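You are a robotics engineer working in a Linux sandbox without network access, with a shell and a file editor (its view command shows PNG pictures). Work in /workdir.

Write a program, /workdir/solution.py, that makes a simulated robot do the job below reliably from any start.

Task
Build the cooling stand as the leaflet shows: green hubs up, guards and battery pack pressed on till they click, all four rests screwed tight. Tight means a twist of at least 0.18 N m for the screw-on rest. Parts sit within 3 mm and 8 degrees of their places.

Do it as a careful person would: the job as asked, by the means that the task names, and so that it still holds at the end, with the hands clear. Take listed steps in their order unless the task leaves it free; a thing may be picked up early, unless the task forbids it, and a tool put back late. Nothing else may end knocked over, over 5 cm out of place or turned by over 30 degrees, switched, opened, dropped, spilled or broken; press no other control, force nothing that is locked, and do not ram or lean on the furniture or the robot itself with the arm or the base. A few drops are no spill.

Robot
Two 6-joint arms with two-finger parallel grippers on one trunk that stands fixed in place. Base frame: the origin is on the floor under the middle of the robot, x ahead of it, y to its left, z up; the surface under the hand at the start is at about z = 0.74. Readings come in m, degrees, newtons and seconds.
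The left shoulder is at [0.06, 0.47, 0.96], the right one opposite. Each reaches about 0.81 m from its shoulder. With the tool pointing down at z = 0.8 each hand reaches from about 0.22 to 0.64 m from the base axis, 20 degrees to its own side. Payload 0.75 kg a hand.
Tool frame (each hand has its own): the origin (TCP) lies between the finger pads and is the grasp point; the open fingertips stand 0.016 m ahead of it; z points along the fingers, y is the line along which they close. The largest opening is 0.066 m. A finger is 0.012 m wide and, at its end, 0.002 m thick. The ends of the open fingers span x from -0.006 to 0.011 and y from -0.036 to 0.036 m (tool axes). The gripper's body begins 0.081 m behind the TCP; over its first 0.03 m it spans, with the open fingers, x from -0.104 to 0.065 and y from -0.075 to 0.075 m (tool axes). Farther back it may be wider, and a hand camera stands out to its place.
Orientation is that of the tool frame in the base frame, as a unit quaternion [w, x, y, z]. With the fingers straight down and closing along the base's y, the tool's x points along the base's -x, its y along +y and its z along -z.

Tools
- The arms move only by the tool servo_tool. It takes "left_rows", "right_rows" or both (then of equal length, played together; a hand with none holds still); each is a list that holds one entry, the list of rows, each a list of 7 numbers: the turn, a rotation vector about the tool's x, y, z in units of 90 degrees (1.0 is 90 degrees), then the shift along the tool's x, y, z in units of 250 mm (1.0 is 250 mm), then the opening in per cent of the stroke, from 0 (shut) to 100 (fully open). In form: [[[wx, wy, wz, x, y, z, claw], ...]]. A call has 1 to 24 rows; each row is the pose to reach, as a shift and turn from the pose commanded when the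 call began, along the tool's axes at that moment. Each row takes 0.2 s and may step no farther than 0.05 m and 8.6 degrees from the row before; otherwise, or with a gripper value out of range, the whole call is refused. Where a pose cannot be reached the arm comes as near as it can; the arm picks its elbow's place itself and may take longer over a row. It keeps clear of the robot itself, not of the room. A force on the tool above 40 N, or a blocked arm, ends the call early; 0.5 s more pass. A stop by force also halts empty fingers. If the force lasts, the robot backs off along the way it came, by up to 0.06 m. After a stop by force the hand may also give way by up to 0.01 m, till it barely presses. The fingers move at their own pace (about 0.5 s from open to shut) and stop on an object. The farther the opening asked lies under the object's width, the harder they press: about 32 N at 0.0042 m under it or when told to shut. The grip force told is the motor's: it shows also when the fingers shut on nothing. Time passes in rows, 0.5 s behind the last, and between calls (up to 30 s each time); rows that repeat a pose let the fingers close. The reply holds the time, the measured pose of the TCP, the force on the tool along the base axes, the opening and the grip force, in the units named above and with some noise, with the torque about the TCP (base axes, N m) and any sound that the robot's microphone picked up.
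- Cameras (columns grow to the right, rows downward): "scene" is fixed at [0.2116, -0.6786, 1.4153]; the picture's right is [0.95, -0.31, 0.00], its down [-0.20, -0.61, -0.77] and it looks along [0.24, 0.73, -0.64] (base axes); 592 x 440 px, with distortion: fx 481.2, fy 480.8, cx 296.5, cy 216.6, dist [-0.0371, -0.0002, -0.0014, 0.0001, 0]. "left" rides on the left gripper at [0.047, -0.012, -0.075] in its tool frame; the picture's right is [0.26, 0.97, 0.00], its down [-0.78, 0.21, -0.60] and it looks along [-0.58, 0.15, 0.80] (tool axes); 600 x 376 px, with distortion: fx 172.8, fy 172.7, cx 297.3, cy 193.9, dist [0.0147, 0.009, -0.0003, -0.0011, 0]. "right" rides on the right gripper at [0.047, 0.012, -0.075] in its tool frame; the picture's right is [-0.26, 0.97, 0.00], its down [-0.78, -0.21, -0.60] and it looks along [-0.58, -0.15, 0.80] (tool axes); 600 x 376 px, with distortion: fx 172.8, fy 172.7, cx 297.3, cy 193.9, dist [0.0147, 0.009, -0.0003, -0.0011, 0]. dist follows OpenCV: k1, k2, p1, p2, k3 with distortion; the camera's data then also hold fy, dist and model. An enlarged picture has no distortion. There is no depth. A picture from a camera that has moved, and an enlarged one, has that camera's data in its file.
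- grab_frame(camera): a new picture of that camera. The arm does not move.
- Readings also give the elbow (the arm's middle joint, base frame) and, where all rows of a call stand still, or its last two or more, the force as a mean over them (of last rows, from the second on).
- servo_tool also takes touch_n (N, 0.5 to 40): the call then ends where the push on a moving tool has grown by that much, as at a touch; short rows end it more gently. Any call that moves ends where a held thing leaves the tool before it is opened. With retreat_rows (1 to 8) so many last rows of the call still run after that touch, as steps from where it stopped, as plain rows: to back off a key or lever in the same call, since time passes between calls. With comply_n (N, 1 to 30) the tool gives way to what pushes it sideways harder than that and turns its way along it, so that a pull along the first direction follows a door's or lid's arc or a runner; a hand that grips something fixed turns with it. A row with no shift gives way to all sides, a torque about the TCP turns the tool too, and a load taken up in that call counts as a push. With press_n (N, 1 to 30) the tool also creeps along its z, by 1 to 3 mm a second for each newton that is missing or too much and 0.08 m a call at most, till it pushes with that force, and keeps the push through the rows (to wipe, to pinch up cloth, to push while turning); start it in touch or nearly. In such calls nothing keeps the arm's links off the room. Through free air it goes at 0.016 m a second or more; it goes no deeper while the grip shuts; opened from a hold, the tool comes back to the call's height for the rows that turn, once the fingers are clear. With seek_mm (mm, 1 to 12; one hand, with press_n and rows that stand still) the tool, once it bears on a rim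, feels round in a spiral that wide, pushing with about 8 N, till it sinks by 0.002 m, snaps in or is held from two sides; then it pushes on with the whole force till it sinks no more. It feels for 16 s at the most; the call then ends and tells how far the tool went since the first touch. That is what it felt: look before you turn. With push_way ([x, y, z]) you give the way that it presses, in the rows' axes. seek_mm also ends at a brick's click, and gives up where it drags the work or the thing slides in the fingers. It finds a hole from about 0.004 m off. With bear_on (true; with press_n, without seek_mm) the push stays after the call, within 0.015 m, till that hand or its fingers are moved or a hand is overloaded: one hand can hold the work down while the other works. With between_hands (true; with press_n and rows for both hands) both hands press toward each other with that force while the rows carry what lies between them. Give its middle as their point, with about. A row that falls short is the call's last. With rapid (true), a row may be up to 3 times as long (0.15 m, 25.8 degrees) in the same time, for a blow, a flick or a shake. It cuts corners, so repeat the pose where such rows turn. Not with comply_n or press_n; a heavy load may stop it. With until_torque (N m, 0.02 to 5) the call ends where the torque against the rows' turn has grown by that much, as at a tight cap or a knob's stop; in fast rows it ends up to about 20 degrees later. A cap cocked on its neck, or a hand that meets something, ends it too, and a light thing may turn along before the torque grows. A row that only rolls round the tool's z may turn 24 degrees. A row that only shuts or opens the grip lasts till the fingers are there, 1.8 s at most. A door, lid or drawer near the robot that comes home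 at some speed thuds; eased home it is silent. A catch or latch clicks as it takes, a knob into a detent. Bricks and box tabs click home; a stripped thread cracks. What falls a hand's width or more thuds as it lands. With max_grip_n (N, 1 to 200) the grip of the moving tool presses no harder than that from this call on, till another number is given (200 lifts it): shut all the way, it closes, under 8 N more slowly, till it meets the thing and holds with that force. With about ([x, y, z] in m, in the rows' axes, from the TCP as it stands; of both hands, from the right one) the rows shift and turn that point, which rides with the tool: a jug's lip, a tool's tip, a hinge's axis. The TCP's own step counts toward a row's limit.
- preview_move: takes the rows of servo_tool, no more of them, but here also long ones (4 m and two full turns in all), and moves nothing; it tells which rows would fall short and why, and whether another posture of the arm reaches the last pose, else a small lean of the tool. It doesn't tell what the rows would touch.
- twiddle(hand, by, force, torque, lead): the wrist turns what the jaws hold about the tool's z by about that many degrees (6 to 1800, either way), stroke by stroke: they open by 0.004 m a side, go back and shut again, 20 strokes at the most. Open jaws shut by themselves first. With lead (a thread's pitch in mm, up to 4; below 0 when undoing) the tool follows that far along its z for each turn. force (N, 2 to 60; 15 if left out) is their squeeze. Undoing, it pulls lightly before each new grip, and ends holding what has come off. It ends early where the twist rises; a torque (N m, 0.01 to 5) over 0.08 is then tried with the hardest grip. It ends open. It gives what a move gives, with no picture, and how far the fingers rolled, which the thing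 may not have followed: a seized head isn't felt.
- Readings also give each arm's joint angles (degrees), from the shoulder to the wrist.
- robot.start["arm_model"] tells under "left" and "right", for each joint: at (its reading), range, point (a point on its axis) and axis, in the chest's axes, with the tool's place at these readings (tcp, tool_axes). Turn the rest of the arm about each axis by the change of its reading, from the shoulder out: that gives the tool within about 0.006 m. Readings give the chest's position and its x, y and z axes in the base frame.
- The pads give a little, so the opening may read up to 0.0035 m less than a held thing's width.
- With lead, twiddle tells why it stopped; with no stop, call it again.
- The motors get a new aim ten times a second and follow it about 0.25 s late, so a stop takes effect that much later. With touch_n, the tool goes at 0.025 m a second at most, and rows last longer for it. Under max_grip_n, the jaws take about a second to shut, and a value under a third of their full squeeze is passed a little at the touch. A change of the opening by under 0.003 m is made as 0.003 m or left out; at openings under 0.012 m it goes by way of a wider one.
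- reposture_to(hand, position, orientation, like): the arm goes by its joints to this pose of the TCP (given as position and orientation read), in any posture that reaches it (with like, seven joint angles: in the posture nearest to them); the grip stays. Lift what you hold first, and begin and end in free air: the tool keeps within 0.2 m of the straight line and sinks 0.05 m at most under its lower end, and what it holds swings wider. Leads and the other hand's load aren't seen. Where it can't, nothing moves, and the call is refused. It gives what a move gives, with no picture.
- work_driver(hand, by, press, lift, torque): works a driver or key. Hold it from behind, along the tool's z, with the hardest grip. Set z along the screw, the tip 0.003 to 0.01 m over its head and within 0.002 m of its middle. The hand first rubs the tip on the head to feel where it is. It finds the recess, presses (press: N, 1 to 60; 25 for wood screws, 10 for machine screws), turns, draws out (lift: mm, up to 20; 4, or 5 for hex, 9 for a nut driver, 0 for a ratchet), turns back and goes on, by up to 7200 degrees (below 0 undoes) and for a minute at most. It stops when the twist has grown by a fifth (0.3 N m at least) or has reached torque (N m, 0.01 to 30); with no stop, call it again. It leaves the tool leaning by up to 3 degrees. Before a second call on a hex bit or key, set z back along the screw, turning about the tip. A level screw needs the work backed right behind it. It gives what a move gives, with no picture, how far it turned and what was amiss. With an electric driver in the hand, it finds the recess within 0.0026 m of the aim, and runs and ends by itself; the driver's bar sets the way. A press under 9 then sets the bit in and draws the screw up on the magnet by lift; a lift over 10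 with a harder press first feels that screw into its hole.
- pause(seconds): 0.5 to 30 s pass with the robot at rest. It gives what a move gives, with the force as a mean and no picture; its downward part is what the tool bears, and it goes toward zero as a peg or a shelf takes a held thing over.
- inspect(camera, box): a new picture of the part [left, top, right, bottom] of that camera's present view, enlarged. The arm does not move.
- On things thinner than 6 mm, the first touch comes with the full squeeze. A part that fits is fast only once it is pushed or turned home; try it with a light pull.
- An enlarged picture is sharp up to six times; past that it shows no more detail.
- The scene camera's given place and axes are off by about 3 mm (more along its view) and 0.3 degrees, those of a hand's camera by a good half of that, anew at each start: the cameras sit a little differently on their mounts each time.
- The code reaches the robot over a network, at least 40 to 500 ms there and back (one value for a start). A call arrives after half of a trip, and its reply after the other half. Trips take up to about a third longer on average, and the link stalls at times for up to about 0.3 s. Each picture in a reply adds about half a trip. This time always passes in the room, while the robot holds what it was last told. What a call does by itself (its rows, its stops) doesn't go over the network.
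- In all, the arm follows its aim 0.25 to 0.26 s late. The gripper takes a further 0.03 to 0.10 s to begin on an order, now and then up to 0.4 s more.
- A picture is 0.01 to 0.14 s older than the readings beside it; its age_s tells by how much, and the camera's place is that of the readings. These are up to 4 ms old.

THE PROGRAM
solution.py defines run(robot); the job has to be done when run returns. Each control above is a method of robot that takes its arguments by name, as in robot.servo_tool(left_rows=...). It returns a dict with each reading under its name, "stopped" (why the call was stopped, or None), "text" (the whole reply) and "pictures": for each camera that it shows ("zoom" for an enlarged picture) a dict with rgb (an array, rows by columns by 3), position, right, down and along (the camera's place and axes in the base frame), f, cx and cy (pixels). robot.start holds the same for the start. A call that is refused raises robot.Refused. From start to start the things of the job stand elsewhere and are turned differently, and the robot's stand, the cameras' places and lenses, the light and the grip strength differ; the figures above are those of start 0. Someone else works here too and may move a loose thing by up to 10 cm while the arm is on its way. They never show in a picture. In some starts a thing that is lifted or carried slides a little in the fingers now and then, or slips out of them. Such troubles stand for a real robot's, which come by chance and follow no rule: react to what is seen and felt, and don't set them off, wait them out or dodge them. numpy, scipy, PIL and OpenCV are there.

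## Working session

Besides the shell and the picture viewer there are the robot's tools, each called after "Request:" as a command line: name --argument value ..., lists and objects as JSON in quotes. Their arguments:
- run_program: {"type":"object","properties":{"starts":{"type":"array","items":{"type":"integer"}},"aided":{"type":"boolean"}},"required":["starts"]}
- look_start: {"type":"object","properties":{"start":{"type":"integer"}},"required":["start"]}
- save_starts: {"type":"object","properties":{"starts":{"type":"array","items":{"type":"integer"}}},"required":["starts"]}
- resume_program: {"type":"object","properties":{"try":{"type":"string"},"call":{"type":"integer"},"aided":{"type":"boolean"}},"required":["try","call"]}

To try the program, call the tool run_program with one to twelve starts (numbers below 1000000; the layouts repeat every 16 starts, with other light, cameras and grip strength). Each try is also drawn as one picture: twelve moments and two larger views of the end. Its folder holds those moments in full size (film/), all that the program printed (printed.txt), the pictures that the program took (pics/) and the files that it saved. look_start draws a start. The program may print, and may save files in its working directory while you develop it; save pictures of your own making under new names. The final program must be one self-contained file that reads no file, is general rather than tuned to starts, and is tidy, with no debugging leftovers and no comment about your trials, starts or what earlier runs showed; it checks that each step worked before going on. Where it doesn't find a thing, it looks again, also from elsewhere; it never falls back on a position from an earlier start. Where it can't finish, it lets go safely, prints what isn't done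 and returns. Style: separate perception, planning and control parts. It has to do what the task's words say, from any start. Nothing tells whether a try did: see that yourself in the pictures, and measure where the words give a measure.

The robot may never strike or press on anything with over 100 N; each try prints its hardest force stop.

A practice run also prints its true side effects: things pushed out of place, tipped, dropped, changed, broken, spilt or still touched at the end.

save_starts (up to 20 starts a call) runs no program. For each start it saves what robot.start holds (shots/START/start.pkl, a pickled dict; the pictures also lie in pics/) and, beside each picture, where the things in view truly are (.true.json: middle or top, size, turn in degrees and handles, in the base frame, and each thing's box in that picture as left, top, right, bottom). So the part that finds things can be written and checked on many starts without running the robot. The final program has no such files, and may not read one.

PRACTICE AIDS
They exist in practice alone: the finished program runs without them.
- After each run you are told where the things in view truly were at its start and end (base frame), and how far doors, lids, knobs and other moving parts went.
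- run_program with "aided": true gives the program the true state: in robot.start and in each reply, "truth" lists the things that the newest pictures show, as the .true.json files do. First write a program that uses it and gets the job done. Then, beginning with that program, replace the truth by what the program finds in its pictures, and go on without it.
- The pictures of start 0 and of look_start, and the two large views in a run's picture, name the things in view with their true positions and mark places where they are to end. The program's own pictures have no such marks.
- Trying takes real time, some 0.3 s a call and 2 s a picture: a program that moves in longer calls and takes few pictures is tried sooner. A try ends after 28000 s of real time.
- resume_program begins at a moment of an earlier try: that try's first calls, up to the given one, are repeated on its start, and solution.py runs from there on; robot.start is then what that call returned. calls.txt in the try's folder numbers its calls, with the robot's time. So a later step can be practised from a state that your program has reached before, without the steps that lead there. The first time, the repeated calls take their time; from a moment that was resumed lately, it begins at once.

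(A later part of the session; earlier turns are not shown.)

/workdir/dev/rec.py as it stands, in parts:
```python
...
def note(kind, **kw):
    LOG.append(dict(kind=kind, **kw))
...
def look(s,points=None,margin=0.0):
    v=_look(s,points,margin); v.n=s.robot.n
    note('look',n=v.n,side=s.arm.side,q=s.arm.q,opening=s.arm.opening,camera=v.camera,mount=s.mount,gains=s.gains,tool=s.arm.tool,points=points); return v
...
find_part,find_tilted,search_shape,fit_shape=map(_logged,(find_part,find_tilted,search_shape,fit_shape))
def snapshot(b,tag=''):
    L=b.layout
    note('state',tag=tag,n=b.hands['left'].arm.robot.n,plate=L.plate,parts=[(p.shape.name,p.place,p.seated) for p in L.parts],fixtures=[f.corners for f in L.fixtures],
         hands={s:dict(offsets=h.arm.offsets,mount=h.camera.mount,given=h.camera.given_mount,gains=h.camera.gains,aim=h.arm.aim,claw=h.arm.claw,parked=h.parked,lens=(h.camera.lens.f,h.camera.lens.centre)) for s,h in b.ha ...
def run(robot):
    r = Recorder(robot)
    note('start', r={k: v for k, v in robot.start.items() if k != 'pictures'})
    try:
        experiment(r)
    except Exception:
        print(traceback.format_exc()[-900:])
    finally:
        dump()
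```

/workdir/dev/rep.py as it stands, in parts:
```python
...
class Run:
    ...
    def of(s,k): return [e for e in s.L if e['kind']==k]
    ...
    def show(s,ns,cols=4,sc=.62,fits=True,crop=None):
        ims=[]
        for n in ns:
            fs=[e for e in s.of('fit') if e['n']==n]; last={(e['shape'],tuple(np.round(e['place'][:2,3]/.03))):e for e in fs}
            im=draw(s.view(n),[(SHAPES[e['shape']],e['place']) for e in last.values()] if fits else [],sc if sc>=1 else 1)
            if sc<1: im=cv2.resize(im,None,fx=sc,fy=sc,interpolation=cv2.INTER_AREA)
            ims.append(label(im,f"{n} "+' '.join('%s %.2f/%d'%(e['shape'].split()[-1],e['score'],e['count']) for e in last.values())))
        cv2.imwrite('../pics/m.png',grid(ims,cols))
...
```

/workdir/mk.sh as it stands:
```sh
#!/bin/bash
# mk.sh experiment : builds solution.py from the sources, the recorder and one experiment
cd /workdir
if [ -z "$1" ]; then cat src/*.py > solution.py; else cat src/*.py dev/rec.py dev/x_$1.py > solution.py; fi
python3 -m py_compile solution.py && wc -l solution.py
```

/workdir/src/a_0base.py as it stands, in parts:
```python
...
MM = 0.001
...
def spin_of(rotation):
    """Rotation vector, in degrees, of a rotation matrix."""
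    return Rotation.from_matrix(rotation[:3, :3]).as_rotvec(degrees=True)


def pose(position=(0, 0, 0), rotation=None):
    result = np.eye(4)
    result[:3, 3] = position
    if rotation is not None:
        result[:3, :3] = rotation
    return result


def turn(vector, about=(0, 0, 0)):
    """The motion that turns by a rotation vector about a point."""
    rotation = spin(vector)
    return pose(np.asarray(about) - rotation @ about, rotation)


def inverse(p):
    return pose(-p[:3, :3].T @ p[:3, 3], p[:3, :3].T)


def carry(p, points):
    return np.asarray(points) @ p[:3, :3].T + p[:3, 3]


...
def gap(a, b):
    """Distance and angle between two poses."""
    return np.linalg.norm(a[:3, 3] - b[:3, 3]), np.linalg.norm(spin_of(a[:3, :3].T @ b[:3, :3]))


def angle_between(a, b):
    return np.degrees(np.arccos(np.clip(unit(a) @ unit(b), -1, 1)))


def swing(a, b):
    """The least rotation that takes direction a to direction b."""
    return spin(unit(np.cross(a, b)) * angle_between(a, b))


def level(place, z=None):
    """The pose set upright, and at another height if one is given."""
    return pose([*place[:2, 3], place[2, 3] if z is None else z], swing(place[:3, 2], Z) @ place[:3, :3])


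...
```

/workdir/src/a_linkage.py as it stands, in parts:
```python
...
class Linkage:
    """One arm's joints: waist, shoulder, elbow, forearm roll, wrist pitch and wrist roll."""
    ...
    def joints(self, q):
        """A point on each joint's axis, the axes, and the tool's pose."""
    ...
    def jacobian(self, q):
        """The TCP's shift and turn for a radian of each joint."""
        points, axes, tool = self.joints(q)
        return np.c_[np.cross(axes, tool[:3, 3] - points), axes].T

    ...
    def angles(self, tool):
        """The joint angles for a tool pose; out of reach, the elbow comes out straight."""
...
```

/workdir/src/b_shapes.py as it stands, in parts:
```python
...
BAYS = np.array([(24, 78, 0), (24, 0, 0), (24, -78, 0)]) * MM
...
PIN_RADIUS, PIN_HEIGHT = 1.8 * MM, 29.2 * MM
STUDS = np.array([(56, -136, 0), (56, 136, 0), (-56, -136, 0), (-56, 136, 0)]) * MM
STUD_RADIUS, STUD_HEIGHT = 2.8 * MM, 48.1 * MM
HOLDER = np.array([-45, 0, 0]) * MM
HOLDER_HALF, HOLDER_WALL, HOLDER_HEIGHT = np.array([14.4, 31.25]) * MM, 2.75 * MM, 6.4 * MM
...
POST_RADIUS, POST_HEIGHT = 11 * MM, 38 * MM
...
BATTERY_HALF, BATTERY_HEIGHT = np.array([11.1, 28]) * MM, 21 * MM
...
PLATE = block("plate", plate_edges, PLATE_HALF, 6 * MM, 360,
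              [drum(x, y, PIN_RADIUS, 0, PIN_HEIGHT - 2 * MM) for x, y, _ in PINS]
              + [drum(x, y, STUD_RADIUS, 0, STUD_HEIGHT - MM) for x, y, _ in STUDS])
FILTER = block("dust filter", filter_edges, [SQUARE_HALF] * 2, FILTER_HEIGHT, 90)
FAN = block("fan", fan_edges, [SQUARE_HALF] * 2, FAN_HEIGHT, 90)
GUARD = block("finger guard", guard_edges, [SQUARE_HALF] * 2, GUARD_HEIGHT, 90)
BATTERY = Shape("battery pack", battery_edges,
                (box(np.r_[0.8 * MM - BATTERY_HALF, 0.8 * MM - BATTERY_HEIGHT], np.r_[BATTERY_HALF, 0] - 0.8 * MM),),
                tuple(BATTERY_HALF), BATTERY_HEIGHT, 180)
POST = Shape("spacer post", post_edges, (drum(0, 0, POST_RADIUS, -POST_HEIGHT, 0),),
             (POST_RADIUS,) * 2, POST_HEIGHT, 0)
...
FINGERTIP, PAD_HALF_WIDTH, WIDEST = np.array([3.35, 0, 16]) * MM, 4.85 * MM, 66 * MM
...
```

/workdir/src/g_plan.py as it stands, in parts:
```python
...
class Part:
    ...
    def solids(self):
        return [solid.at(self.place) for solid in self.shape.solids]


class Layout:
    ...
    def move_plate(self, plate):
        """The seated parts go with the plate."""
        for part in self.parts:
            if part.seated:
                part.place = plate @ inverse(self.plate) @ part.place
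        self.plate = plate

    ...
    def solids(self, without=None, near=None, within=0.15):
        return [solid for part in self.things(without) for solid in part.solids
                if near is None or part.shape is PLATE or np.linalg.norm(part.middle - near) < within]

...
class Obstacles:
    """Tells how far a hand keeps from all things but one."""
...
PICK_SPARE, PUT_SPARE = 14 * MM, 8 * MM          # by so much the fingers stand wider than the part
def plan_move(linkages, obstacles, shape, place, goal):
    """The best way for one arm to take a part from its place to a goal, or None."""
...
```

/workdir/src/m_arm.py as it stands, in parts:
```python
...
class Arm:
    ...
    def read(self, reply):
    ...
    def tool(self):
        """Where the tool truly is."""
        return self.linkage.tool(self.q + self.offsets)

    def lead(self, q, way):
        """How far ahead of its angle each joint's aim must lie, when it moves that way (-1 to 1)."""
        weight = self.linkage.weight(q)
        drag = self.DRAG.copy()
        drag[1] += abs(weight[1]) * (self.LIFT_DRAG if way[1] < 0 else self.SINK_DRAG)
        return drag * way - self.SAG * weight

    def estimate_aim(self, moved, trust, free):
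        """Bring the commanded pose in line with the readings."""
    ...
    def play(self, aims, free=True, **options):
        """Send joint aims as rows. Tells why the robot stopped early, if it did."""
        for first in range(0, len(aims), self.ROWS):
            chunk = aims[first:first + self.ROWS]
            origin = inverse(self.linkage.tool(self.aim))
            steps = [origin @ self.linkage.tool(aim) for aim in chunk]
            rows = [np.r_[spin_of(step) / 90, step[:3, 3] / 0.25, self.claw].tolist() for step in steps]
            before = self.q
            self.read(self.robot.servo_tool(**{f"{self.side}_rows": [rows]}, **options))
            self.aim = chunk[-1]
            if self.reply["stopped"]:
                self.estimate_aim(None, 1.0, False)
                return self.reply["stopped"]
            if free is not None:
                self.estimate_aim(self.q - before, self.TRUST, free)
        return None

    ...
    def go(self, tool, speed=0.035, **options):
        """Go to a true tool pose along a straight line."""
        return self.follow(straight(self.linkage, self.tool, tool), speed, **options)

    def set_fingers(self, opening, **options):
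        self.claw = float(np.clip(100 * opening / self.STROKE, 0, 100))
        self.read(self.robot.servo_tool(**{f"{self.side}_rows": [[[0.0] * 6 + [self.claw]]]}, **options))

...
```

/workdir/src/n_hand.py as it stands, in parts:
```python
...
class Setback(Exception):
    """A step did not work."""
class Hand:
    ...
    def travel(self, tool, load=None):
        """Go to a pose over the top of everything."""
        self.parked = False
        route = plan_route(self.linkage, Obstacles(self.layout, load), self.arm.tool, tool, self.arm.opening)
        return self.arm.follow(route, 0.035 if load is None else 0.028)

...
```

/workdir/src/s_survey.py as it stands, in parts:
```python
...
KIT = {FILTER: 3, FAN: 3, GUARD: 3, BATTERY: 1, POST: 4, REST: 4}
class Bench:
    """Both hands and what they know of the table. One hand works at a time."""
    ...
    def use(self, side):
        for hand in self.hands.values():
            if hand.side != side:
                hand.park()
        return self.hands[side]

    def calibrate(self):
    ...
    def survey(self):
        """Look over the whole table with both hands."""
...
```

```bash
cd /workdir && cat >> src/m_arm.py <<'E'

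    def bear(self, force, **options):
        """Push on what the tool touches with a force, given in the base frame, by straining the joints."""
        torque = self.linkage.jacobian(self.q + self.offsets)[:3].T @ force
        aim = self.q + self.lead(self.q, np.clip(torque / self.TORQUE_NOISE, -1, 1)) + torque / self.STIFFNESS
        count = int(gap(self.linkage.tool(self.aim), self.linkage.tool(aim))[0] / 0.012) + 2
        return self.play(list(np.linspace(self.aim, aim, count)[1:]) + [aim], free=None, **options)
E
python3 - <<'E'
s=open('/workdir/src/m_arm.py').read()
s=s.replace("""            self.estimate_aim(self.q - before, self.TRUST, free)
""","""            if free is not None:
                self.estimate_aim(self.q - before, self.TRUST, free)
""")
open('/workdir/src/m_arm.py','w').write(s)
E
cat >> src/n_hand.py <<'E'

    def spot(self, part, radius):
        """Look at a loose part and bring its place up to date. Tells if it was there."""
        view = self.camera.look(part.middle, radius + 1.5 * max(*part.shape.half, part.shape.height / 2))
        others = self.layout.solids(part, part.middle)
        leeway = (8, 5, 0.5 if part.shape is POST and part.place[2, 2] > 0.9 else 4, 8)
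        fit = search_shape(view, part.shape, [part.place], leeway, radius, others)
        if fit.score > 0.55:
            part.place = fit.place
        return fit.score > 0.55

    def pick(self, part, move):
        arm, grip = self.arm, move.grip
        in_part = inverse(part.place) @ move.pick
        arm.claw = 100 * min(grip.width + PICK_SPARE, WIDEST) / arm.STROKE
        self.travel(pose(Z * 0.05) @ move.pick)
        for radius, height, speed in ((12 * MM, 0.016, 0.012), (4 * MM, 0, 0.005)):
            if not self.spot(part, radius):
                raise Setback(f"the {part.shape.name} is not where it was")
            target = settled(part) @ in_part
            arm.go(pose(Z * height) @ target, speed)
        for _ in range(2):
            if abs(arm.tool[2, 3] - target[2, 3]) > 1 * MM:
                arm.go(target, 0.004)
        self.held = inverse(arm.tool) @ settled(part)
        arm.set_fingers(0)
        note('picked', opening=arm.opening, err=(arm.tool - target)[:3, 3] / MM, grip=arm.reply[self.side + '_grip_force'])
        if not grip.width - 5 * MM < arm.opening < grip.width + 2.5 * MM:
            raise Setback(f"the fingers did not get hold of the {part.shape.name}")
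        self.held[1, 3] -= carry(self.held, part.shape.middle)[1]
        arm.go(pose(Z * 0.03) @ arm.tool, 0.012)
        self.check_hold(part, self.camera.look(carry(arm.tool @ self.held, part.shape.middle), 0.045))

    def check_hold(self, part, view):
        """See how the part lies in the fingers."""
        leeway = (2, 2, 1 if part.shape is POST else 2, 3)
        fit = search_shape(view, part.shape, [self.arm.tool @ self.held], leeway, 3 * MM)
        if fit.score < 0.45:
            raise Setback(f"the {part.shape.name} does not lie right in the fingers")
        self.held = inverse(self.arm.tool) @ fit.place
        part.place = fit.place

    def check_plate(self, view, near, load=None):
        layout = self.layout
        others = [solid for part in layout.parts if part.seated or part is load for solid in part.solids]
        fit = fit_shape(view, PLATE, layout.plate, (3, 1, 0.25, 1), 8, others, carry(inverse(layout.plate), near))
        if fit.score > 0.5 and fit.count > 25:
            layout.move_plate(level(turn(spin_of(swing(fit.place[:3, 2], Z)), near) @ fit.place))
        return fit.score > 0.5

    def thread(self, part, seat, entry, tolerance):
        """Bring the held part over its pins or stud, and down them to its seat (given in the plate's frame)."""
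        arm, layout = self.arm, self.layout

        def tool_at(height):
            return pose(Z * height) @ layout.plate @ seat @ inverse(self.held)

        def miss():
            middle = carry(layout.plate @ seat, part.shape.middle)
            view = self.camera.look([middle, carry(arm.tool @ self.held, part.shape.middle)], 0.075)
            self.check_hold(part, view)
            self.check_plate(view, middle, part)
            feet = np.array([(-20, 20, 0), (20, -20, 0)]) * MM * bool(part.shape.period) - Z * part.shape.height
            error = carry(part.place, feet) - carry(layout.plate @ seat, feet)
            note('miss', n=view.n, err=error / MM, tilt=spin_of(swing(Z, part.place[:3, 2])), f=arm.force, held=self.held)
            return np.linalg.norm(error[:, :2], axis=1).max(), error[:, 2].mean()

        self.travel(tool_at(entry + 0.018), part)
        miss()
        for _ in range(12):
            for _ in range(4):
                arm.go(tool_at(entry + 3 * MM), 0.005)
                if miss()[0] < tolerance:
                    break
            arm.go(pose(-Z * (miss_z := arm.tool[2, 3] - tool_at(max(entry - 7 * MM, -2 * MM))[2, 3])) @ arm.tool, 0.004)
            height = arm.tool[2, 3] - tool_at(0)[2, 3]
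            note('probe', below=(entry - height) / MM, f=arm.force)
            if height < entry - 3 * MM:
                break
        else:
            raise Setback(f"the {part.shape.name} would not go on")
        arm.go(tool_at(-2 * MM), 0.006, free=False)
        note('down', h=(arm.tool - tool_at(0))[:3, 3] / MM, f=arm.force)
        return miss

    def release(self, part, grip):
        arm = self.arm
        part.place = arm.tool @ self.held
        arm.set_fingers(grip.width + PUT_SPARE)
        arm.go(pose(Z * 0.04) @ arm.tool, 0.012)


def settled(part):
    """A part's place with a slight tilt taken for an error of sight."""
    if angle_between(part.place[:3, 2], Z) > 4:
        return part.place
    return turn(spin_of(swing(part.place[:3, 2], Z)), part.middle) @ part.place
E
cat > dev/x_e1.py <<'E'
def said(arm):
    r=arm.reply; return {k:v for k,v in r.items() if not any(k.startswith(p) for p in('left','right','chest','text','truth','pictures','clock')) and v}
def experiment(robot):
    b=Bench(robot); b.calibrate(); b.survey(); snapshot(b,'survey'); L=b.layout
    print([sum(p.shape is s for p in L.parts) for s in KIT])
    def do(shape,seat,entry,tol,grips=None):
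        ms=[(plan_move(b.linkages,Obstacles(L,p),shape,settled(p),L.plate@seat),p) for p in L.parts if p.shape is shape and not p.seated]
        m,p=min([x for x in ms if x[0]],key=lambda x:x[0].cost); h=b.use(m.side); seat=inverse(L.plate)@m.put@inverse(m.grip.tool)
        note('plan',shape=shape.name,side=m.side,lean=m.grip.lean,cost=m.cost,q=h.linkage.angles(m.put))
        h.pick(p,m); miss=h.thread(p,seat,entry,tol); miss(); return m,p,h,seat,miss
    def press(h,miss):
        for F in (4,8,12,16,20,25,30):
            z=h.arm.tool[:3,3].copy(); h.arm.bear(-Z*F); note('press',F=F,d=(h.arm.tool[:3,3]-z)/MM,f=h.arm.force,said=said(h.arm))
            if said(h.arm): break
        miss(); h.arm.bear(Z*0); miss()
    def done(h,p,m):
        h.release(p,m.grip); h.spot(p,.004); note('seated',shape=p.shape.name,rel=(inverse(L.plate)@p.place)[:3,3]/MM); p.seated=True
    z=0
    for shape in (FILTER,FAN,GUARD):
        m,p,h,seat,miss=do(shape,pose(BAYS[0]+Z*(z+shape.height)),PIN_HEIGHT-z,.9*MM); z+=shape.height
        if shape is GUARD: press(h,miss)
        done(h,p,m)
    m,p,h,seat,miss=do(POST,pose(STUDS[2]+Z*POST_HEIGHT),STUD_HEIGHT,1.2*MM); done(h,p,m); snapshot(b,'post')
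    try:
        m,p,h,seat,miss=do(BATTERY,pose(HOLDER+Z*BATTERY_HEIGHT),HOLDER_HEIGHT,.7*MM); press(h,miss); done(h,p,m)
    finally: snapshot(b,'end')
E
./mk.sh e1; cd dev; python3 - <<'E'
from rep import *
import time
r=Run('018'); L=r.layout(); lk={s:Linkage(r.start,s) for s in('left','right')}
for shape,seat in((FILTER,pose(BAYS[0]+Z*.0087)),(FILTER,pose(BAYS[2]+Z*.0087)),(FAN,pose(BAYS[1]+Z*.0237)),(BATTERY,pose(HOLDER+Z*BATTERY_HEIGHT)),(POST,pose(STUDS[0]+Z*POST_HEIGHT)),(POST,pose(STUDS[2]+Z*POST_HEIGHT))):
    for p in L.parts:
        if p.shape is shape:
            t=time.time(); O=Obstacles(L,p); m=plan_move(lk,O,shape,settled(p),L.plate@seat)
            print(shape.name[-6:],p.middle[:2],(m.side,m.grip.lean,m.grip.turned,round(m.cost,1),lk[m.side].angles(m.put).round()) if m else None,'%.1fs'%(time.time()-t))
E
```

```text
1456 solution.py
filter [ 0.38 -0.04] ('left', 15, False, np.float64(2.0), array([-38.,  52.,  60.,  11.,  56., -44.])) 0.1s
filter [0.38 0.21] ('left', 10, False, np.float64(1.9), array([-37.,  56.,  53.,   7.,  64., -40.])) 0.1s
filter [0.37 0.07] ('left', 10, False, np.float64(1.8), array([-37.,  56.,  53.,   7.,  64., -40.])) 0.1s
filter [ 0.38 -0.04] ('right', -30, False, np.float64(7.5), array([  50.,   64.,   42.,  -27.,   57., -119.])) 0.0s
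filter [0.38 0.21] None 0.0s
filter [0.37 0.07] ('right', -30, False, np.float64(7.9), array([  50.,   64.,   42.,  -27.,   57., -119.])) 0.0s
fan [0.46 0.46] ('left', -25, False, np.float64(2.8), array([-46.,  59.,  48.,  22.,  57., 124.])) 0.0s
fan [0.46 0.36] None 0.1s
fan [0.36 0.3 ] ('left', -25, False, np.float64(3.9), array([-46.,  59.,  48.,  22.,  57., 124.])) 0.1s
y pack [ 0.39 -0.2 ] ('right', 35, True, np.float64(9.9), array([ 44.,  63.,  43.,  32.,  53., -61.])) 0.1s
r post [ 0.46 -0.32] ('right', -25, False, np.float64(2.9), array([  40.,   56.,   53.,  -14.,   49., -148.])) 0.1s
r post [ 0.41 -0.09] ('right', 25, False, np.float64(2.7), array([38., 55., 53., -4., 46.,  9.])) 0.1s
r post [ 0.54 -0.13] ('right', 25, False, np.float64(2.7), array([38., 55., 53., -4., 46.,  9.])) 0.1s
r post [ 0.47 -0.26] ('right', 25, False, np.float64(2.7), array([38., 55., 53., -4., 46.,  9.])) 0.1s
r post [ 0.46 -0.32] ('right', 5, False, np.float64(0.1), array([43., 50., 61.,  0., 64., -2.])) 0.2s
r post [ 0.41 -0.09] ('right', 5, False, np.float64(0.1), array([43., 50., 61.,  0., 64., -2.])) 0.2s
r post [ 0.54 -0.13] ('right', 10, False, np.float64(0.3), array([43., 46., 69.,  0., 55., -2.])) 0.2s
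r post [ 0.47 -0.26] ('right', 5, False, np.float64(0.1), array([43., 50., 61.,  0., 64., -2.])) 0.2s
```

Request:
run_program --starts '[11]' --aided true

```text
start 11: the program ran to its end; ended at 142 s after 94 calls; force stops 0; side effects: none; picture: runs/019_start11/film.png
truly, at the start (base frame, m): stand plate middle [0.525, 0.05, 0.784], turned -90.0 degrees; dust filter middle [0.385, 0.205, 0.756], turned 126.0 degrees; quiet case fan middle [0.46, 0.363, 0.759], turned 119.0 degrees; dust filter middle [0.367, 0.067, 0.756], turned -179.0 degrees; quiet case fan middle [0.365, 0.301, 0.759], turned 136.0 degrees; dust filter middle [0.38, -0.045, 0.756], turned -90.0 degrees; quiet case fan middle [0.463, 0.458, 0.757], turned -64.0 degrees; spacer post middle [0.407, -0.096, 0.771], turned -88.0 degrees; spacer post middle [0.466, -0.259, 0.771], turned 140.0 degrees; spacer post middle [0.539, -0.132, 0.771], turned 36.0 degrees; spacer post middle [0.451, -0.322, 0.771], turned -109.0 degrees; finger guard middle [0.385, 0.385, 0.756], turned -90.0 degrees; finger guard middle [0.579, 0.459, 0.754], turned 11.0 degrees; finger guard middle [0.577, 0.253, 0.756], turned -144.0 degrees; screw-on rest middle [0.56, -0.345, 0.76], turned -127.0 degrees; screw-on rest middle [0.373, -0.262, 0.76], turned -52.0 degrees
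truly, at the end (base frame, m): stand plate middle [0.525, 0.05, 0.784], turned -90.0 degrees; dust filter middle [0.385, 0.205, 0.756], turned 126.0 degrees; quiet case fan middle [0.46, 0.363, 0.759], turned 119.0 degrees; dust filter middle [0.492, 0.1, 0.777], turned -175.0 degrees; quiet case fan middle [0.365, 0.301, 0.759], turned 136.0 degrees; dust filter middle [0.38, -0.045, 0.756], turned -90.0 degrees; quiet case fan middle [0.463, 0.458, 0.757], turned -64.0 degrees; spacer post middle [0.407, -0.096, 0.771], turned -88.0 degrees; spacer post middle [0.466, -0.259, 0.771], turned 140.0 degrees; spacer post middle [0.539, -0.132, 0.771], turned 36.0 degrees; spacer post middle [0.451, -0.322, 0.771], turned -109.0 degrees; finger guard middle [0.385, 0.385, 0.756], turned -90.0 degrees; finger guard middle [0.579, 0.459, 0.754], turned 11.0 degrees; finger guard middle [0.577, 0.253, 0.756], turned -144.0 degrees; screw-on rest middle [0.56, -0.345, 0.76], turned -127.0 degrees; screw-on rest middle [0.373, -0.262, 0.76], turned -52.0 degrees
[3, 3, 3, 1, 4, 4]
Traceback (most recent call last):
  File "solution.py", line 1426, in run
    experiment(r)
    ~~~~~~~~~~^^^
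  File "solution.py", line 1450, in experiment
    m,p,h,seat,miss=do(shape,pose(BAYS[0]+Z*(z+shape.height)),PIN_HEIGHT-z,.9*MM); z+=shape.height
                    ~~^^^^^^^^^^^^^^^^^^^^^^^^^^^^^^^^^^^^^^^^^^^^^^^^^^^^^^^^^^^
  File "solution.py", line 1440, in do
    h.pick(p,m); miss=h.thread(p,seat,entry,tol); miss(); return m,p,h,seat,miss
                      ~~~~~~~~^^^^^^^^^^^^^^^^^^
  File "solution.py", line 1262, in thread
    miss()
    ~~~~^^
  File "solution.py", line 1254, in miss
    self.check_hold(part, view)
    ~~~~~~~~~~~~~~~^^^^^^^^^^^^
  File "solution.py", line 1232, in check_hold
    raise Setback(f"the {part.shape.name} does not lie right in the fingers")
<run_path>.Setback: the dust filter does not lie right in the fingers
```

```bash
cd /workdir/dev; cat > ev.py <<'E'
from rep import *
def fmt(v):
    if isinstance(v,np.ndarray): return '' if v.shape==(4,4) else str(np.round(v,1).ravel().tolist()).replace(', ',',')
    if isinstance(v,(float,np.floating)): return '%.4g'%v
    return str(v)
r=Run(sys.argv[1]); skip=set(sys.argv[2].split(',')) if len(sys.argv)>2 else set(); lo=int(sys.argv[3]) if len(sys.argv)>3 else 0; hi=int(sys.argv[4]) if len(sys.argv)>4 else 1e9; on=False; sc=[]; n=0
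for e in r.L:
    k=e['kind']
    if k=='call': n=e['n']
    if k=='state' and e['tag']!='cal': on=True
    if not on or not lo<=n<=hi: continue
    if k=='fit': sc.append('%s%.2f'%(e['shape'].split()[-1][:2],e['score']))
    if k=='call':
        if e['r'].get('stopped') or e['r'].get('sound'): print(n,'  !!',e['name'],e['r'].get('stopped'),e['r'].get('sound'))
    elif k not in('look','fit','state','start') and k not in skip:
        print(n,k,*[f'{a}={fmt(b)}' for a,b in e.items() if a not in('kind','n') and fmt(b)],*sc); sc=[]
E
python3 ev.py 019
```

```text
82 plan shape=dust filter side=left lean=10 cost=1.923 q=[-36.7,55.9,52.4,6.7,63.8,-39.6]
90 picked opening=0.049 err=[-0.6,1.0,-0.5] grip=27.8 fi0.97 fi0.95
93   !! servo_tool stopped in row 15 (left hand): the held thing left the tool; the commanded pose is now the measured one None
```

```bash
cd /workdir/dev; python3 - <<'E'
from rep import *
r=Run('019'); r.show([n for n in r.looks if n>82],2,1)
for e in r.of('call'):
    if e['n']>=88 and e['name']!='inspect': print(e['n'],len(e['kw']['left_rows'][0]),e['r']['clock'],e['r']['left_position'],e['r']['left_opening'],e['r']['left_grip_force'],e['r']['left_wrist_force'])
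E
```

```text
88 6 132.1 [0.369, 0.0666, 0.7738] 0.063 0.0 [1.1, -0.7, 2.9]
89 2 133.2 [0.3678, 0.0681, 0.772] 0.063 0.1 [-6.3, 7.0, 2.7]
90 1 134.9 [0.368, 0.0679, 0.772] 0.049 27.8 [-1.1, 2.4, 1.1]
91 5 136.7 [0.3684, 0.0672, 0.802] 0.049 28.4 [2.8, -3.1, -4.6]
93 20 141.2 [0.5373, 0.1201, 0.8981] 0.0 22.3 [2.6, -1.1, -0.2]
```

View /workdir/pics/m.png

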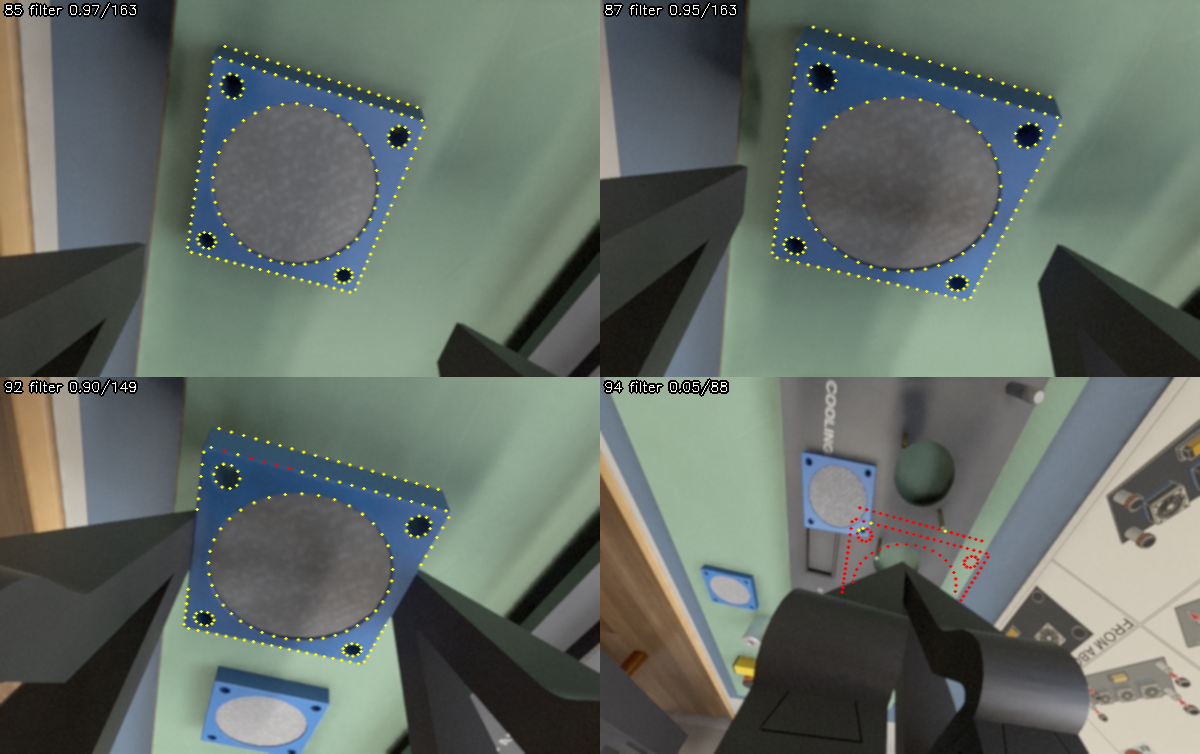

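```bash
cd /workdir && python3 - <<'E'
s=open('src/m_arm.py').read()
s=s.replace("""                self.estimate_aim(None, 1.0, False)
""","""                if "commanded pose is now the measured one" in self.reply["stopped"]:
                    self.aim = self.q
                else:
                    self.estimate_aim(None, 1.0, False)
""")
open('src/m_arm.py','w').write(s)
s=open('dev/rec.py').read()
s=s.replace("print(traceback.format_exc()[-900:])","print('\\n'.join(l for l in traceback.format_exc().splitlines() if 'File' in l or not l.startswith(' '))[-500:])")
open('dev/rec.py','w').write(s)
E
./mk.sh e1
```

```text
1459 solution.py
```

Request:
run_program --starts '[0,2,3]' --aided true

```text
start 0: the program ran to its end; ended at 106 s after 82 calls; force stops 0; side effects: none; picture: runs/020_start0/film.png
truly, at the start (base frame, m): stand plate middle [0.526, 0.064, 0.784], turned -90.0 degrees; dust filter middle [0.374, 0.165, 0.756], turned -71.0 degrees; quiet case fan middle [0.381, 0.272, 0.759], turned 85.0 degrees; dust filter middle [0.367, -0.004, 0.756], turned 32.0 degrees; quiet case fan middle [0.449, 0.383, 0.759], turned -2.0 degrees; dust filter middle [0.361, -0.247, 0.756], turned 145.0 degrees; quiet case fan middle [0.569, 0.324, 0.759], turned 82.0 degrees; spacer post middle [0.398, 0.098, 0.771], turned 119.0 degrees; spacer post middle [0.378, -0.186, 0.771], turned -129.0 degrees; spacer post middle [0.624, -0.239, 0.771], turned -101.0 degrees; spacer post middle [0.423, -0.117, 0.771], turned 74.0 degrees; finger guard middle [0.372, 0.379, 0.756], turned 138.0 degrees; finger guard middle [0.497, 0.503, 0.744], turned 112.0 degrees; finger guard middle [0.64, 0.437, 0.755], turned -18.0 degrees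; screw-on rest middle [0.464, -0.24, 0.76], turned 28.0 degrees; screw-on rest middle [0.561, -0.309, 0.76], turned -27.0 degrees
truly, at the end (base frame, m): stand plate middle [0.526, 0.064, 0.784], turned -90.0 degrees; dust filter middle [0.374, 0.165, 0.756], turned -71.0 degrees; quiet case fan middle [0.381, 0.272, 0.759], turned 85.0 degrees; dust filter middle [0.404, -0.06, 0.756], turned 32.0 degrees; quiet case fan middle [0.449, 0.383, 0.759], turned -2.0 degrees; dust filter middle [0.361, -0.247, 0.756], turned 145.0 degrees; quiet case fan middle [0.569, 0.324, 0.759], turned 82.0 degrees; spacer post middle [0.398, 0.098, 0.771], turned 119.0 degrees; spacer post middle [0.378, -0.186, 0.771], turned -129.0 degrees; spacer post middle [0.624, -0.239, 0.771], turned -101.0 degrees; spacer post middle [0.423, -0.117, 0.771], turned 74.0 degrees; finger guard middle [0.372, 0.379, 0.756], turned 138.0 degrees; finger guard middle [0.497, 0.503, 0.744], turned 112.0 degrees; finger guard middle [0.64, 0.437, 0.755], turned -18.0 degrees; screw-on rest middle [0.464, -0.24, 0.76], turned 28.0 degrees; screw-on rest middle [0.561, -0.309, 0.76], turned -27.0 degrees
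[3, 3, 3, 1, 4, 4]
Traceback (most recent call last):
  File "solution.py", line 1429, in run
  File "solution.py", line 1453, in experiment
  File "solution.py", line 1443, in do
  File "solution.py", line 1215, in pick
<run_path>.Setback: the dust filter is not where it was

start 2: the program ran to its end; ended at 321 s after 207 calls; force stops 0; side effects: none; picture: runs/020_start2/film.png
truly, at the start (base frame, m): stand plate middle [0.525, 0.05, 0.784], turned -90.0 degrees; dust filter middle [0.374, 0.181, 0.756], turned 84.0 degrees; quiet case fan middle [0.409, 0.329, 0.759], turned 172.0 degrees; dust filter middle [0.364, 0.073, 0.756], turned -170.0 degrees; quiet case fan middle [0.528, 0.473, 0.754], turned 81.0 degrees; dust filter middle [0.403, -0.012, 0.756], turned 108.0 degrees; quiet case fan middle [0.605, 0.281, 0.759], turned 120.0 degrees; spacer post middle [0.467, -0.317, 0.771], turned -63.0 degrees; spacer post middle [0.542, -0.285, 0.771], turned 78.0 degrees; spacer post middle [0.431, -0.14, 0.771], turned -53.0 degrees; spacer post middle [0.65, -0.277, 0.759], turned 174.0 degrees; finger guard middle [0.368, 0.448, 0.756], turned 110.0 degrees; finger guard middle [0.419, 0.257, 0.756], turned 168.0 degrees; finger guard middle [0.718, 0.386, 0.744], turned 4.0 degrees; screw-on rest middle [0.6, -0.273, 0.76], turned 96.0 degrees; screw-on rest middle [0.573, -0.347, 0.76], turned -98.0 degrees
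truly, at the end (base frame, m): stand plate middle [0.525, 0.05, 0.784], turned -90.0 degrees; dust filter middle [0.374, 0.181, 0.756], turned 84.0 degrees; quiet case fan middle [0.409, 0.329, 0.759], turned 172.0 degrees; dust filter middle [0.549, 0.128, 0.772], turned 180.0 degrees; quiet case fan middle [0.549, 0.128, 0.784], turned 0.0 degrees; dust filter middle [0.403, -0.012, 0.756], turned 108.0 degrees; quiet case fan middle [0.605, 0.281, 0.759], turned 120.0 degrees; spacer post middle [0.467, -0.317, 0.771], turned -63.0 degrees; spacer post middle [0.542, -0.285, 0.771], turned 78.0 degrees; spacer post middle [0.469, -0.086, 0.787], turned -9.0 degrees; spacer post middle [0.65, -0.277, 0.759], turned 174.0 degrees; finger guard middle [0.368, 0.448, 0.756], turned 110.0 degrees; finger guard middle [0.549, 0.128, 0.797], turned 90.0 degrees; finger guard middle [0.718, 0.386, 0.744], turned 4.0 degrees; screw-on rest middle [0.6, -0.273, 0.76], turned 96.0 degrees; screw-on rest middle [0.573, -0.347, 0.76], turned -98.0 degrees
[3, 3, 3, 1, 4, 4]

start 3: the program ran to its end; ended at 364 s after 216 calls; force stops 10, the hardest at 40 N; side effects: none; picture: runs/020_start3/film.png
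truly, at the start (base frame, m): stand plate middle [0.475, 0.05, 0.784], turned -90.0 degrees; dust filter middle [0.352, 0.159, 0.756], turned -5.0 degrees; quiet case fan middle [0.308, 0.29, 0.759], turned -177.0 degrees; dust filter middle [0.35, 0.059, 0.756], turned -115.0 degrees; quiet case fan middle [0.45, 0.353, 0.759], turned 65.0 degrees; dust filter middle [0.464, -0.22, 0.756], turned -29.0 degrees; quiet case fan middle [0.49, 0.473, 0.755], turned -52.0 degrees; spacer post middle [0.363, -0.012, 0.771], turned -79.0 degrees; spacer post middle [0.289, -0.219, 0.771], turned 175.0 degrees; spacer post middle [0.528, -0.28, 0.771], turned -34.0 degrees; spacer post middle [0.478, -0.29, 0.771], turned 171.0 degrees; finger guard middle [0.366, 0.361, 0.756], turned 16.0 degrees; finger guard middle [0.699, 0.366, 0.744], turned 142.0 degrees; finger guard middle [0.537, 0.382, 0.756], turned -123.0 degrees; screw-on rest middle [0.374, -0.321, 0.76], turned 33.0 degrees; screw-on rest middle [0.431, -0.321, 0.76], turned -140.0 degrees
truly, at the end (base frame, m): stand plate middle [0.475, 0.05, 0.784], turned -90.0 degrees; dust filter middle [0.499, 0.128, 0.772], turned -90.0 degrees; quiet case fan middle [0.499, 0.128, 0.784], turned -180.0 degrees; dust filter middle [0.35, 0.059, 0.756], turned -115.0 degrees; quiet case fan middle [0.45, 0.353, 0.759], turned 65.0 degrees; dust filter middle [0.464, -0.22, 0.756], turned -29.0 degrees; quiet case fan middle [0.49, 0.473, 0.755], turned -52.0 degrees; spacer post middle [0.361, -0.013, 0.771], turned -75.0 degrees; spacer post middle [0.419, -0.086, 0.787], turned -141.0 degrees; spacer post middle [0.528, -0.28, 0.771], turned -34.0 degrees; spacer post middle [0.478, -0.29, 0.771], turned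 171.0 degrees; finger guard middle [0.366, 0.361, 0.756], turned 16.0 degrees; finger guard middle [0.699, 0.366, 0.744], turned 142.0 degrees; finger guard middle [0.499, 0.128, 0.797], turned -180.0 degrees; screw-on rest middle [0.374, -0.321, 0.76], turned 33.0 degrees; screw-on rest middle [0.431, -0.321, 0.76], turned -140.0 degrees
[3, 3, 3, 1, 4, 4]
```

```bash
cd /workdir/dev; python3 ev.py 020_start0 | cut -c1-200
```

```text
78 plan shape=dust filter side=left lean=10 cost=1.803 q=[-35.7,54.4,55.5,6.5,62.1,-38.0]
```

```bash
cd /workdir/dev; python3 ev.py 020_start2 | cut -c1-170
```

```text
80 plan shape=dust filter side=left lean=10 cost=1.918 q=[-37.3,57.3,49.8,6.6,65.0,-39.4]
88 picked opening=0.0486 err=[0.5,1.1,0.3] grip=33.1 fi0.96 fi0.95
92 miss err=[0.7,-1.3,48.4,0.8,-1.2,48.6] tilt=[-0.3,-0.0,0.0] f=[1.2,-0.2,3.9] fi0.92 fi0.94 pl0.85
94 miss err=[1.1,0.5,32.3,1.1,0.5,32.6] tilt=[0.2,-0.5,0.0] f=[1.9,-0.5,3.7] fi0.96 pl0.86
96 miss err=[0.1,0.5,31.4,0.0,0.4,31.3] tilt=[0.1,0.0,0.0] f=[-4.7,4.0,-0.2] fi0.95 pl0.87
97 probe below=7.231 f=[-2.3,1.6,3.2]
98 down h=[0.8,-0.1,0.5] f=[1.5,-1.3,6.5]
99 miss err=[0.6,-0.2,0.3,0.4,-0.3,0.6] tilt=[-0.1,-0.2,0.0] f=[1.5,-1.3,6.5] fi0.91 pl0.86
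102 seated shape=dust filter rel=[24.6,77.8,8.5] fi0.95
102 plan shape=fan side=left lean=15 cost=0.6929 q=[-38.4,53.1,57.2,10.8,58.3,-42.8]
110 picked opening=0.049 err=[-0.9,0.2,0.0] grip=33 fa0.86 fa0.82
115 miss err=[-0.3,-0.1,39.2,-0.6,-0.4,39.2] tilt=[-0.0,0.0,0.0] f=[0.2,-1.8,3.3] fa0.81 fa0.87 pl0.93
117 miss err=[-0.6,0.0,23.6,-0.8,-0.2,23.6] tilt=[-0.0,0.0,0.0] f=[-0.9,0.3,3.2] fa0.82 pl0.92
118 probe below=5.662 f=[2.4,-0.9,2.9]
119 down h=[0.6,-0.4,0.4] f=[-7.7,5.5,4.9]
120 miss err=[1.0,-0.4,-0.1,1.1,-0.3,0.3] tilt=[-0.3,-0.4,0.0] f=[-7.7,5.5,4.9] fa0.80 pl0.93
123 seated shape=fan rel=[24.1,77.7,23.9] fa0.76
123 plan shape=finger guard side=left lean=15 cost=0.9811 q=[-38.5,51.7,56.9,10.7,60.0,-42.7]
129 picked opening=0.0486 err=[0.4,0.5,-0.3] grip=32.3 gu0.92 gu0.93
134 miss err=[0.0,-0.4,24.3,0.2,-0.3,24.4] tilt=[-0.0,-0.0,0.0] f=[1.9,-0.8,3.7] gu0.82 gu0.87 pl0.82
136 miss err=[0.1,-0.4,9.3,0.1,-0.4,9.3] tilt=[-0.1,0.0,0.0] f=[1.5,-1.3,3.8] gu0.93 pl0.83
137 probe below=3.685 f=[-2.6,1.4,7.6]
138 down h=[0.7,-0.8,1.7] f=[1.1,0.1,10.7]
139 miss err=[0.5,-0.5,2.0,0.5,-0.5,2.1] tilt=[-0.0,-0.2,0.0] f=[1.1,0.1,10.7] gu0.93 pl0.83
140 press F=4 d=[-0.4,0.4,0.1] f=[-5.4,3.4,10.4] said={}
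141 press F=8 d=[-0.3,0.2,-0.3] f=[-6.3,3.2,18.1] said={}
142 press F=12 d=[-0.2,-0.0,-0.9] f=[4.0,-3.6,23.5] said={'heard': 'snap'}
143 miss err=[0.0,0.0,0.9,-0.1,-0.1,1.0] tilt=[-0.0,-0.1,0.0] f=[4.0,-3.6,23.5] gu0.93 pl0.83
145 miss err=[0.1,-0.0,0.9,-0.0,-0.1,1.0] tilt=[-0.1,-0.0,0.0] f=[8.8,-5.5,0.6] gu0.92 pl0.83
148 seated shape=finger guard rel=[23.9,78.1,33.1] gu0.90
150 plan shape=spacer post side=right lean=0 cost=0.0003816 q=[43.1,52.6,55.6,-0.0,71.8,-1.5]
157 picked opening=0.0206 err=[-0.1,-0.2,-1.1] grip=32.8 po0.86 po0.82
162 miss err=[0.5,-1.1,65.0,0.5,-1.1,65.0] tilt=[0.8,-0.0,0.0] f=[1.3,-0.3,3.4] po0.78 po0.54 pl0.88
164 miss err=[1.9,1.0,52.9,1.9,1.0,52.9] tilt=[0.9,-0.3,0.0] f=[-1.9,-2.2,2.3] po0.58 pl0.89
166 miss err=[0.7,-0.2,50.2,0.7,-0.2,50.2] tilt=[0.0,0.1,0.0] f=[-9.1,-7.9,-0.4] po0.56 pl0.87
167 probe below=7.205 f=[1.6,0.8,2.9]
168 down h=[-0.4,0.2,-1.8] f=[1.0,1.3,2.7]
169 miss err=[-0.0,0.0,-1.5,-0.0,0.0,-1.5] tilt=[0.5,0.1,0.0] f=[1.0,1.3,2.7] po0.58 pl0.80
172 seated shape=spacer post rel=[-56.8,-139.8,43.7] po0.66
172 plan shape=battery pack side=right lean=30 cost=8.588 q=[44.7,63.8,40.0,25.0,56.6,-55.3]
179 picked opening=0.021 err=[0.6,-0.3,-0.1] grip=32.9 pa0.91 pa0.88
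184 miss err=[3.0,-0.1,25.6,2.4,-0.7,25.5] tilt=[0.2,-0.1,0.0] f=[-0.3,-0.9,1.0] pa0.69 pa0.79 pl0.81
186 miss err=[0.1,-3.4,8.6,-0.4,-3.9,9.6] tilt=[-0.9,-0.4,0.0] f=[-1.3,-0.8,2.1] pa0.62 pl0.78
188 miss err=[0.4,1.0,8.1,0.8,1.4,7.7] tilt=[0.4,0.2,0.0] f=[-13.4,-12.5,2.2] pa0.68 pl0.70
190 miss err=[-0.5,0.6,8.3,-0.3,0.8,7.6] tilt=[0.7,0.3,0.0] f=[18.1,16.1,-5.4] pa0.62 pl0.74
192 miss err=[1.4,0.6,14.3,1.5,0.8,14.0] tilt=[0.4,0.0,0.0] f=[-2.9,-2.9,-4.6] pa0.65 pl0.79
193 probe below=0.04294 f=[-8.8,-11.6,11.7]
195 miss err=[-0.4,-0.5,8.4,-0.3,-0.4,8.5] tilt=[-0.4,0.3,0.0] f=[13.7,14.2,-4.4] pa0.67 pl0.76
196 probe below=4.406 f=[-8.6,-9.5,6.3]
197 down h=[0.3,-0.5,2.1] f=[13.0,12.2,-0.2]
198 miss err=[0.4,-0.4,2.2,0.2,-0.5,1.9] tilt=[0.3,0.2,0.0] f=[13.0,12.2,-0.2] pa0.58 pl0.69
199 press F=4 d=[-0.4,-0.6,-0.5] f=[-0.5,-0.2,11.3] said={}
200 press F=8 d=[-0.0,0.1,-0.3] f=[7.8,8.2,18.7] said={}
201 press F=12 d=[-0.2,0.3,-1.2] f=[-8.5,-5.4,22.1] said={'heard': 'snap'}
202 miss err=[0.0,-1.2,1.0,-0.2,-1.3,1.1] tilt=[0.0,-0.2,0.0] f=[-8.5,-5.4,22.1] pa0.62 pl0.70
204 miss err=[-0.1,-0.8,1.1,-0.0,-0.7,0.6] tilt=[0.3,0.5,0.0] f=[3.8,4.1,0.1] pa0.61 pl0.70
207 seated shape=battery pack rel=[-44.5,-0.9,21.9] pa0.80
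```

```bash
cd /workdir/dev; python3 ev.py 020_start3 miss | cut -c1-170
```

```text
82 plan shape=dust filter side=left lean=0 cost=1.95 q=[-38.3,55.2,53.5,-0.0,71.2,-37.7]
89 picked opening=0.049 err=[-1.2,0.8,-0.3] grip=30.9 fi0.92 fi0.95
97 probe below=7.501 f=[-2.4,2.1,2.3] fi0.93 fi0.95 pl0.90 fi0.96 pl0.92
98 down h=[0.2,0.3,0.2] f=[4.0,-2.7,10.4]
102 seated shape=dust filter rel=[24.5,77.6,8.7] fi0.90 pl0.90 fi0.94
102 plan shape=fan side=left lean=0 cost=0.6304 q=[-38.2,54.2,54.1,-0.0,71.7,-37.7]
109 picked opening=0.049 err=[1.4,-1.2,-0.1] grip=30.6 fa0.87 fa0.84
117 probe below=7.457 f=[-1.4,-0.2,2.4] fa0.88 fa0.89 pl0.93 fa0.91 pl0.96
118 down h=[-0.1,-0.3,-0.2] f=[0.7,-1.1,6.7]
122 seated shape=fan rel=[23.7,77.9,24.0] fa0.82 pl0.93 fa0.79
122 plan shape=finger guard side=left lean=0 cost=1.377 q=[-38.3,53.0,53.4,0.0,73.6,-37.5]
128 picked opening=0.049 err=[1.7,-0.6,-0.1] grip=31 gu0.93 gu0.91
140 probe below=3.626 f=[4.1,-3.1,8.6] gu0.77 gu0.92 pl0.92 gu0.94 pl0.92 gu0.95 pl0.92 gu0.93 pl0.91
141 down h=[0.7,-0.8,1.9] f=[0.9,-0.4,9.2]
143 press F=4 d=[-0.2,0.2,0.0] f=[-8.0,6.7,10.8] said={} gu0.94 pl0.92
144 press F=8 d=[0.1,0.1,-0.1] f=[-4.9,5.2,18.4] said={}
145 press F=12 d=[-0.5,0.3,-0.8] f=[-0.6,0.7,26.1] said={'heard': 'snap'}
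151 seated shape=finger guard rel=[24.1,78.1,33.3] gu0.95 pl0.92 gu0.95 pl0.92 gu0.92
153 plan shape=spacer post side=right lean=0 cost=0.0003056 q=[46.7,44.6,71.4,-0.0,64.0,2.3]
159 picked opening=0.0208 err=[-0.3,-0.8,-0.8] grip=31 po0.91 po0.86
167 probe below=6.594 f=[0.3,0.5,3.0] po0.83 po0.57 pl0.83 po0.60 pl0.82
168 down h=[-0.1,0.4,-1.3] f=[0.6,1.9,3.6]
172 seated shape=spacer post rel=[-57.8,-140.0,43.3] po0.51 pl0.77 po0.66
172 plan shape=battery pack side=right lean=25 cost=2.487 q=[49.1,56.1,53.9,20.2,52.2,-50.3]
179 picked opening=0.0209 err=[-0.8,0.6,-1.2] grip=30.9 pa0.96 pa0.92
183   !! servo_tool stopped in row 10 (right hand): the force on the tool passed its limit at 40 N (the readings are from after the stop); the commanded pose is now the m
186   !! servo_tool stopped in row 2 (right hand): the force on the tool passed its limit at 40 N (the readings are from after the stop); the commanded pose is now the me
188   !! servo_tool stopped in row 20 (right hand): the force on the tool passed its limit at 40 N (the readings are from after the stop); the commanded pose is now the m
190   !! servo_tool stopped in row 19 (right hand): the force on the tool passed its limit at 40 N (the readings are from after the stop); the commanded pose is now the m
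192   !! servo_tool stopped in row 20 (right hand): the force on the tool passed its limit at 40 N (the readings are from after the stop); the commanded pose is now the m
196 probe below=2.379 f=[-0.7,-0.9,1.4] pa0.81 pa0.96 pl0.31 pa0.95 pl0.25 pa0.88 pl0.24 pa0.90 pl0.25 pa0.89 pl0.26
197   !! servo_tool stopped in row 16 (right hand): the force on the tool passed its limit at 40 N (the readings are from after the stop); the commanded pose is now the m
199   !! servo_tool stopped in row 10 (right hand): the force on the tool passed its limit at 40 N (the readings are from after the stop); the commanded pose is now the m
201   !! servo_tool stopped in row 20 (right hand): the force on the tool passed its limit at 40 N (the readings are from after the stop); the commanded pose is now the m
203   !! servo_tool stopped in row 20 (right hand): the force on the tool passed its limit at 40 N (the readings are from after the stop); the commanded pose is now the m
207 probe below=4.074 f=[1.5,4.5,2.5] pa0.86 pl0.87 pa0.88 pl0.83 pa0.86 pl0.85 pa0.88 pl0.86
208   !! servo_tool stopped in row 14 (right hand): the force on the tool passed its limit at 40 N (the readings are from after the stop); the commanded pose is now the m
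208 down h=[-31.6,-55.2,46.0] f=[-11.5,-17.0,1.5]
210 press F=4 d=[-1.7,-0.3,-6.8] f=[-10.9,-17.8,0.3] said={'stops so far': '10, the hardest at 40 N'} pa0.88 pl0.79
216 seated shape=battery pack rel=[-73.3,-49.7,61.6] pa0.86 pl0.80 pa0.85 pl0.79 pa0.05
```

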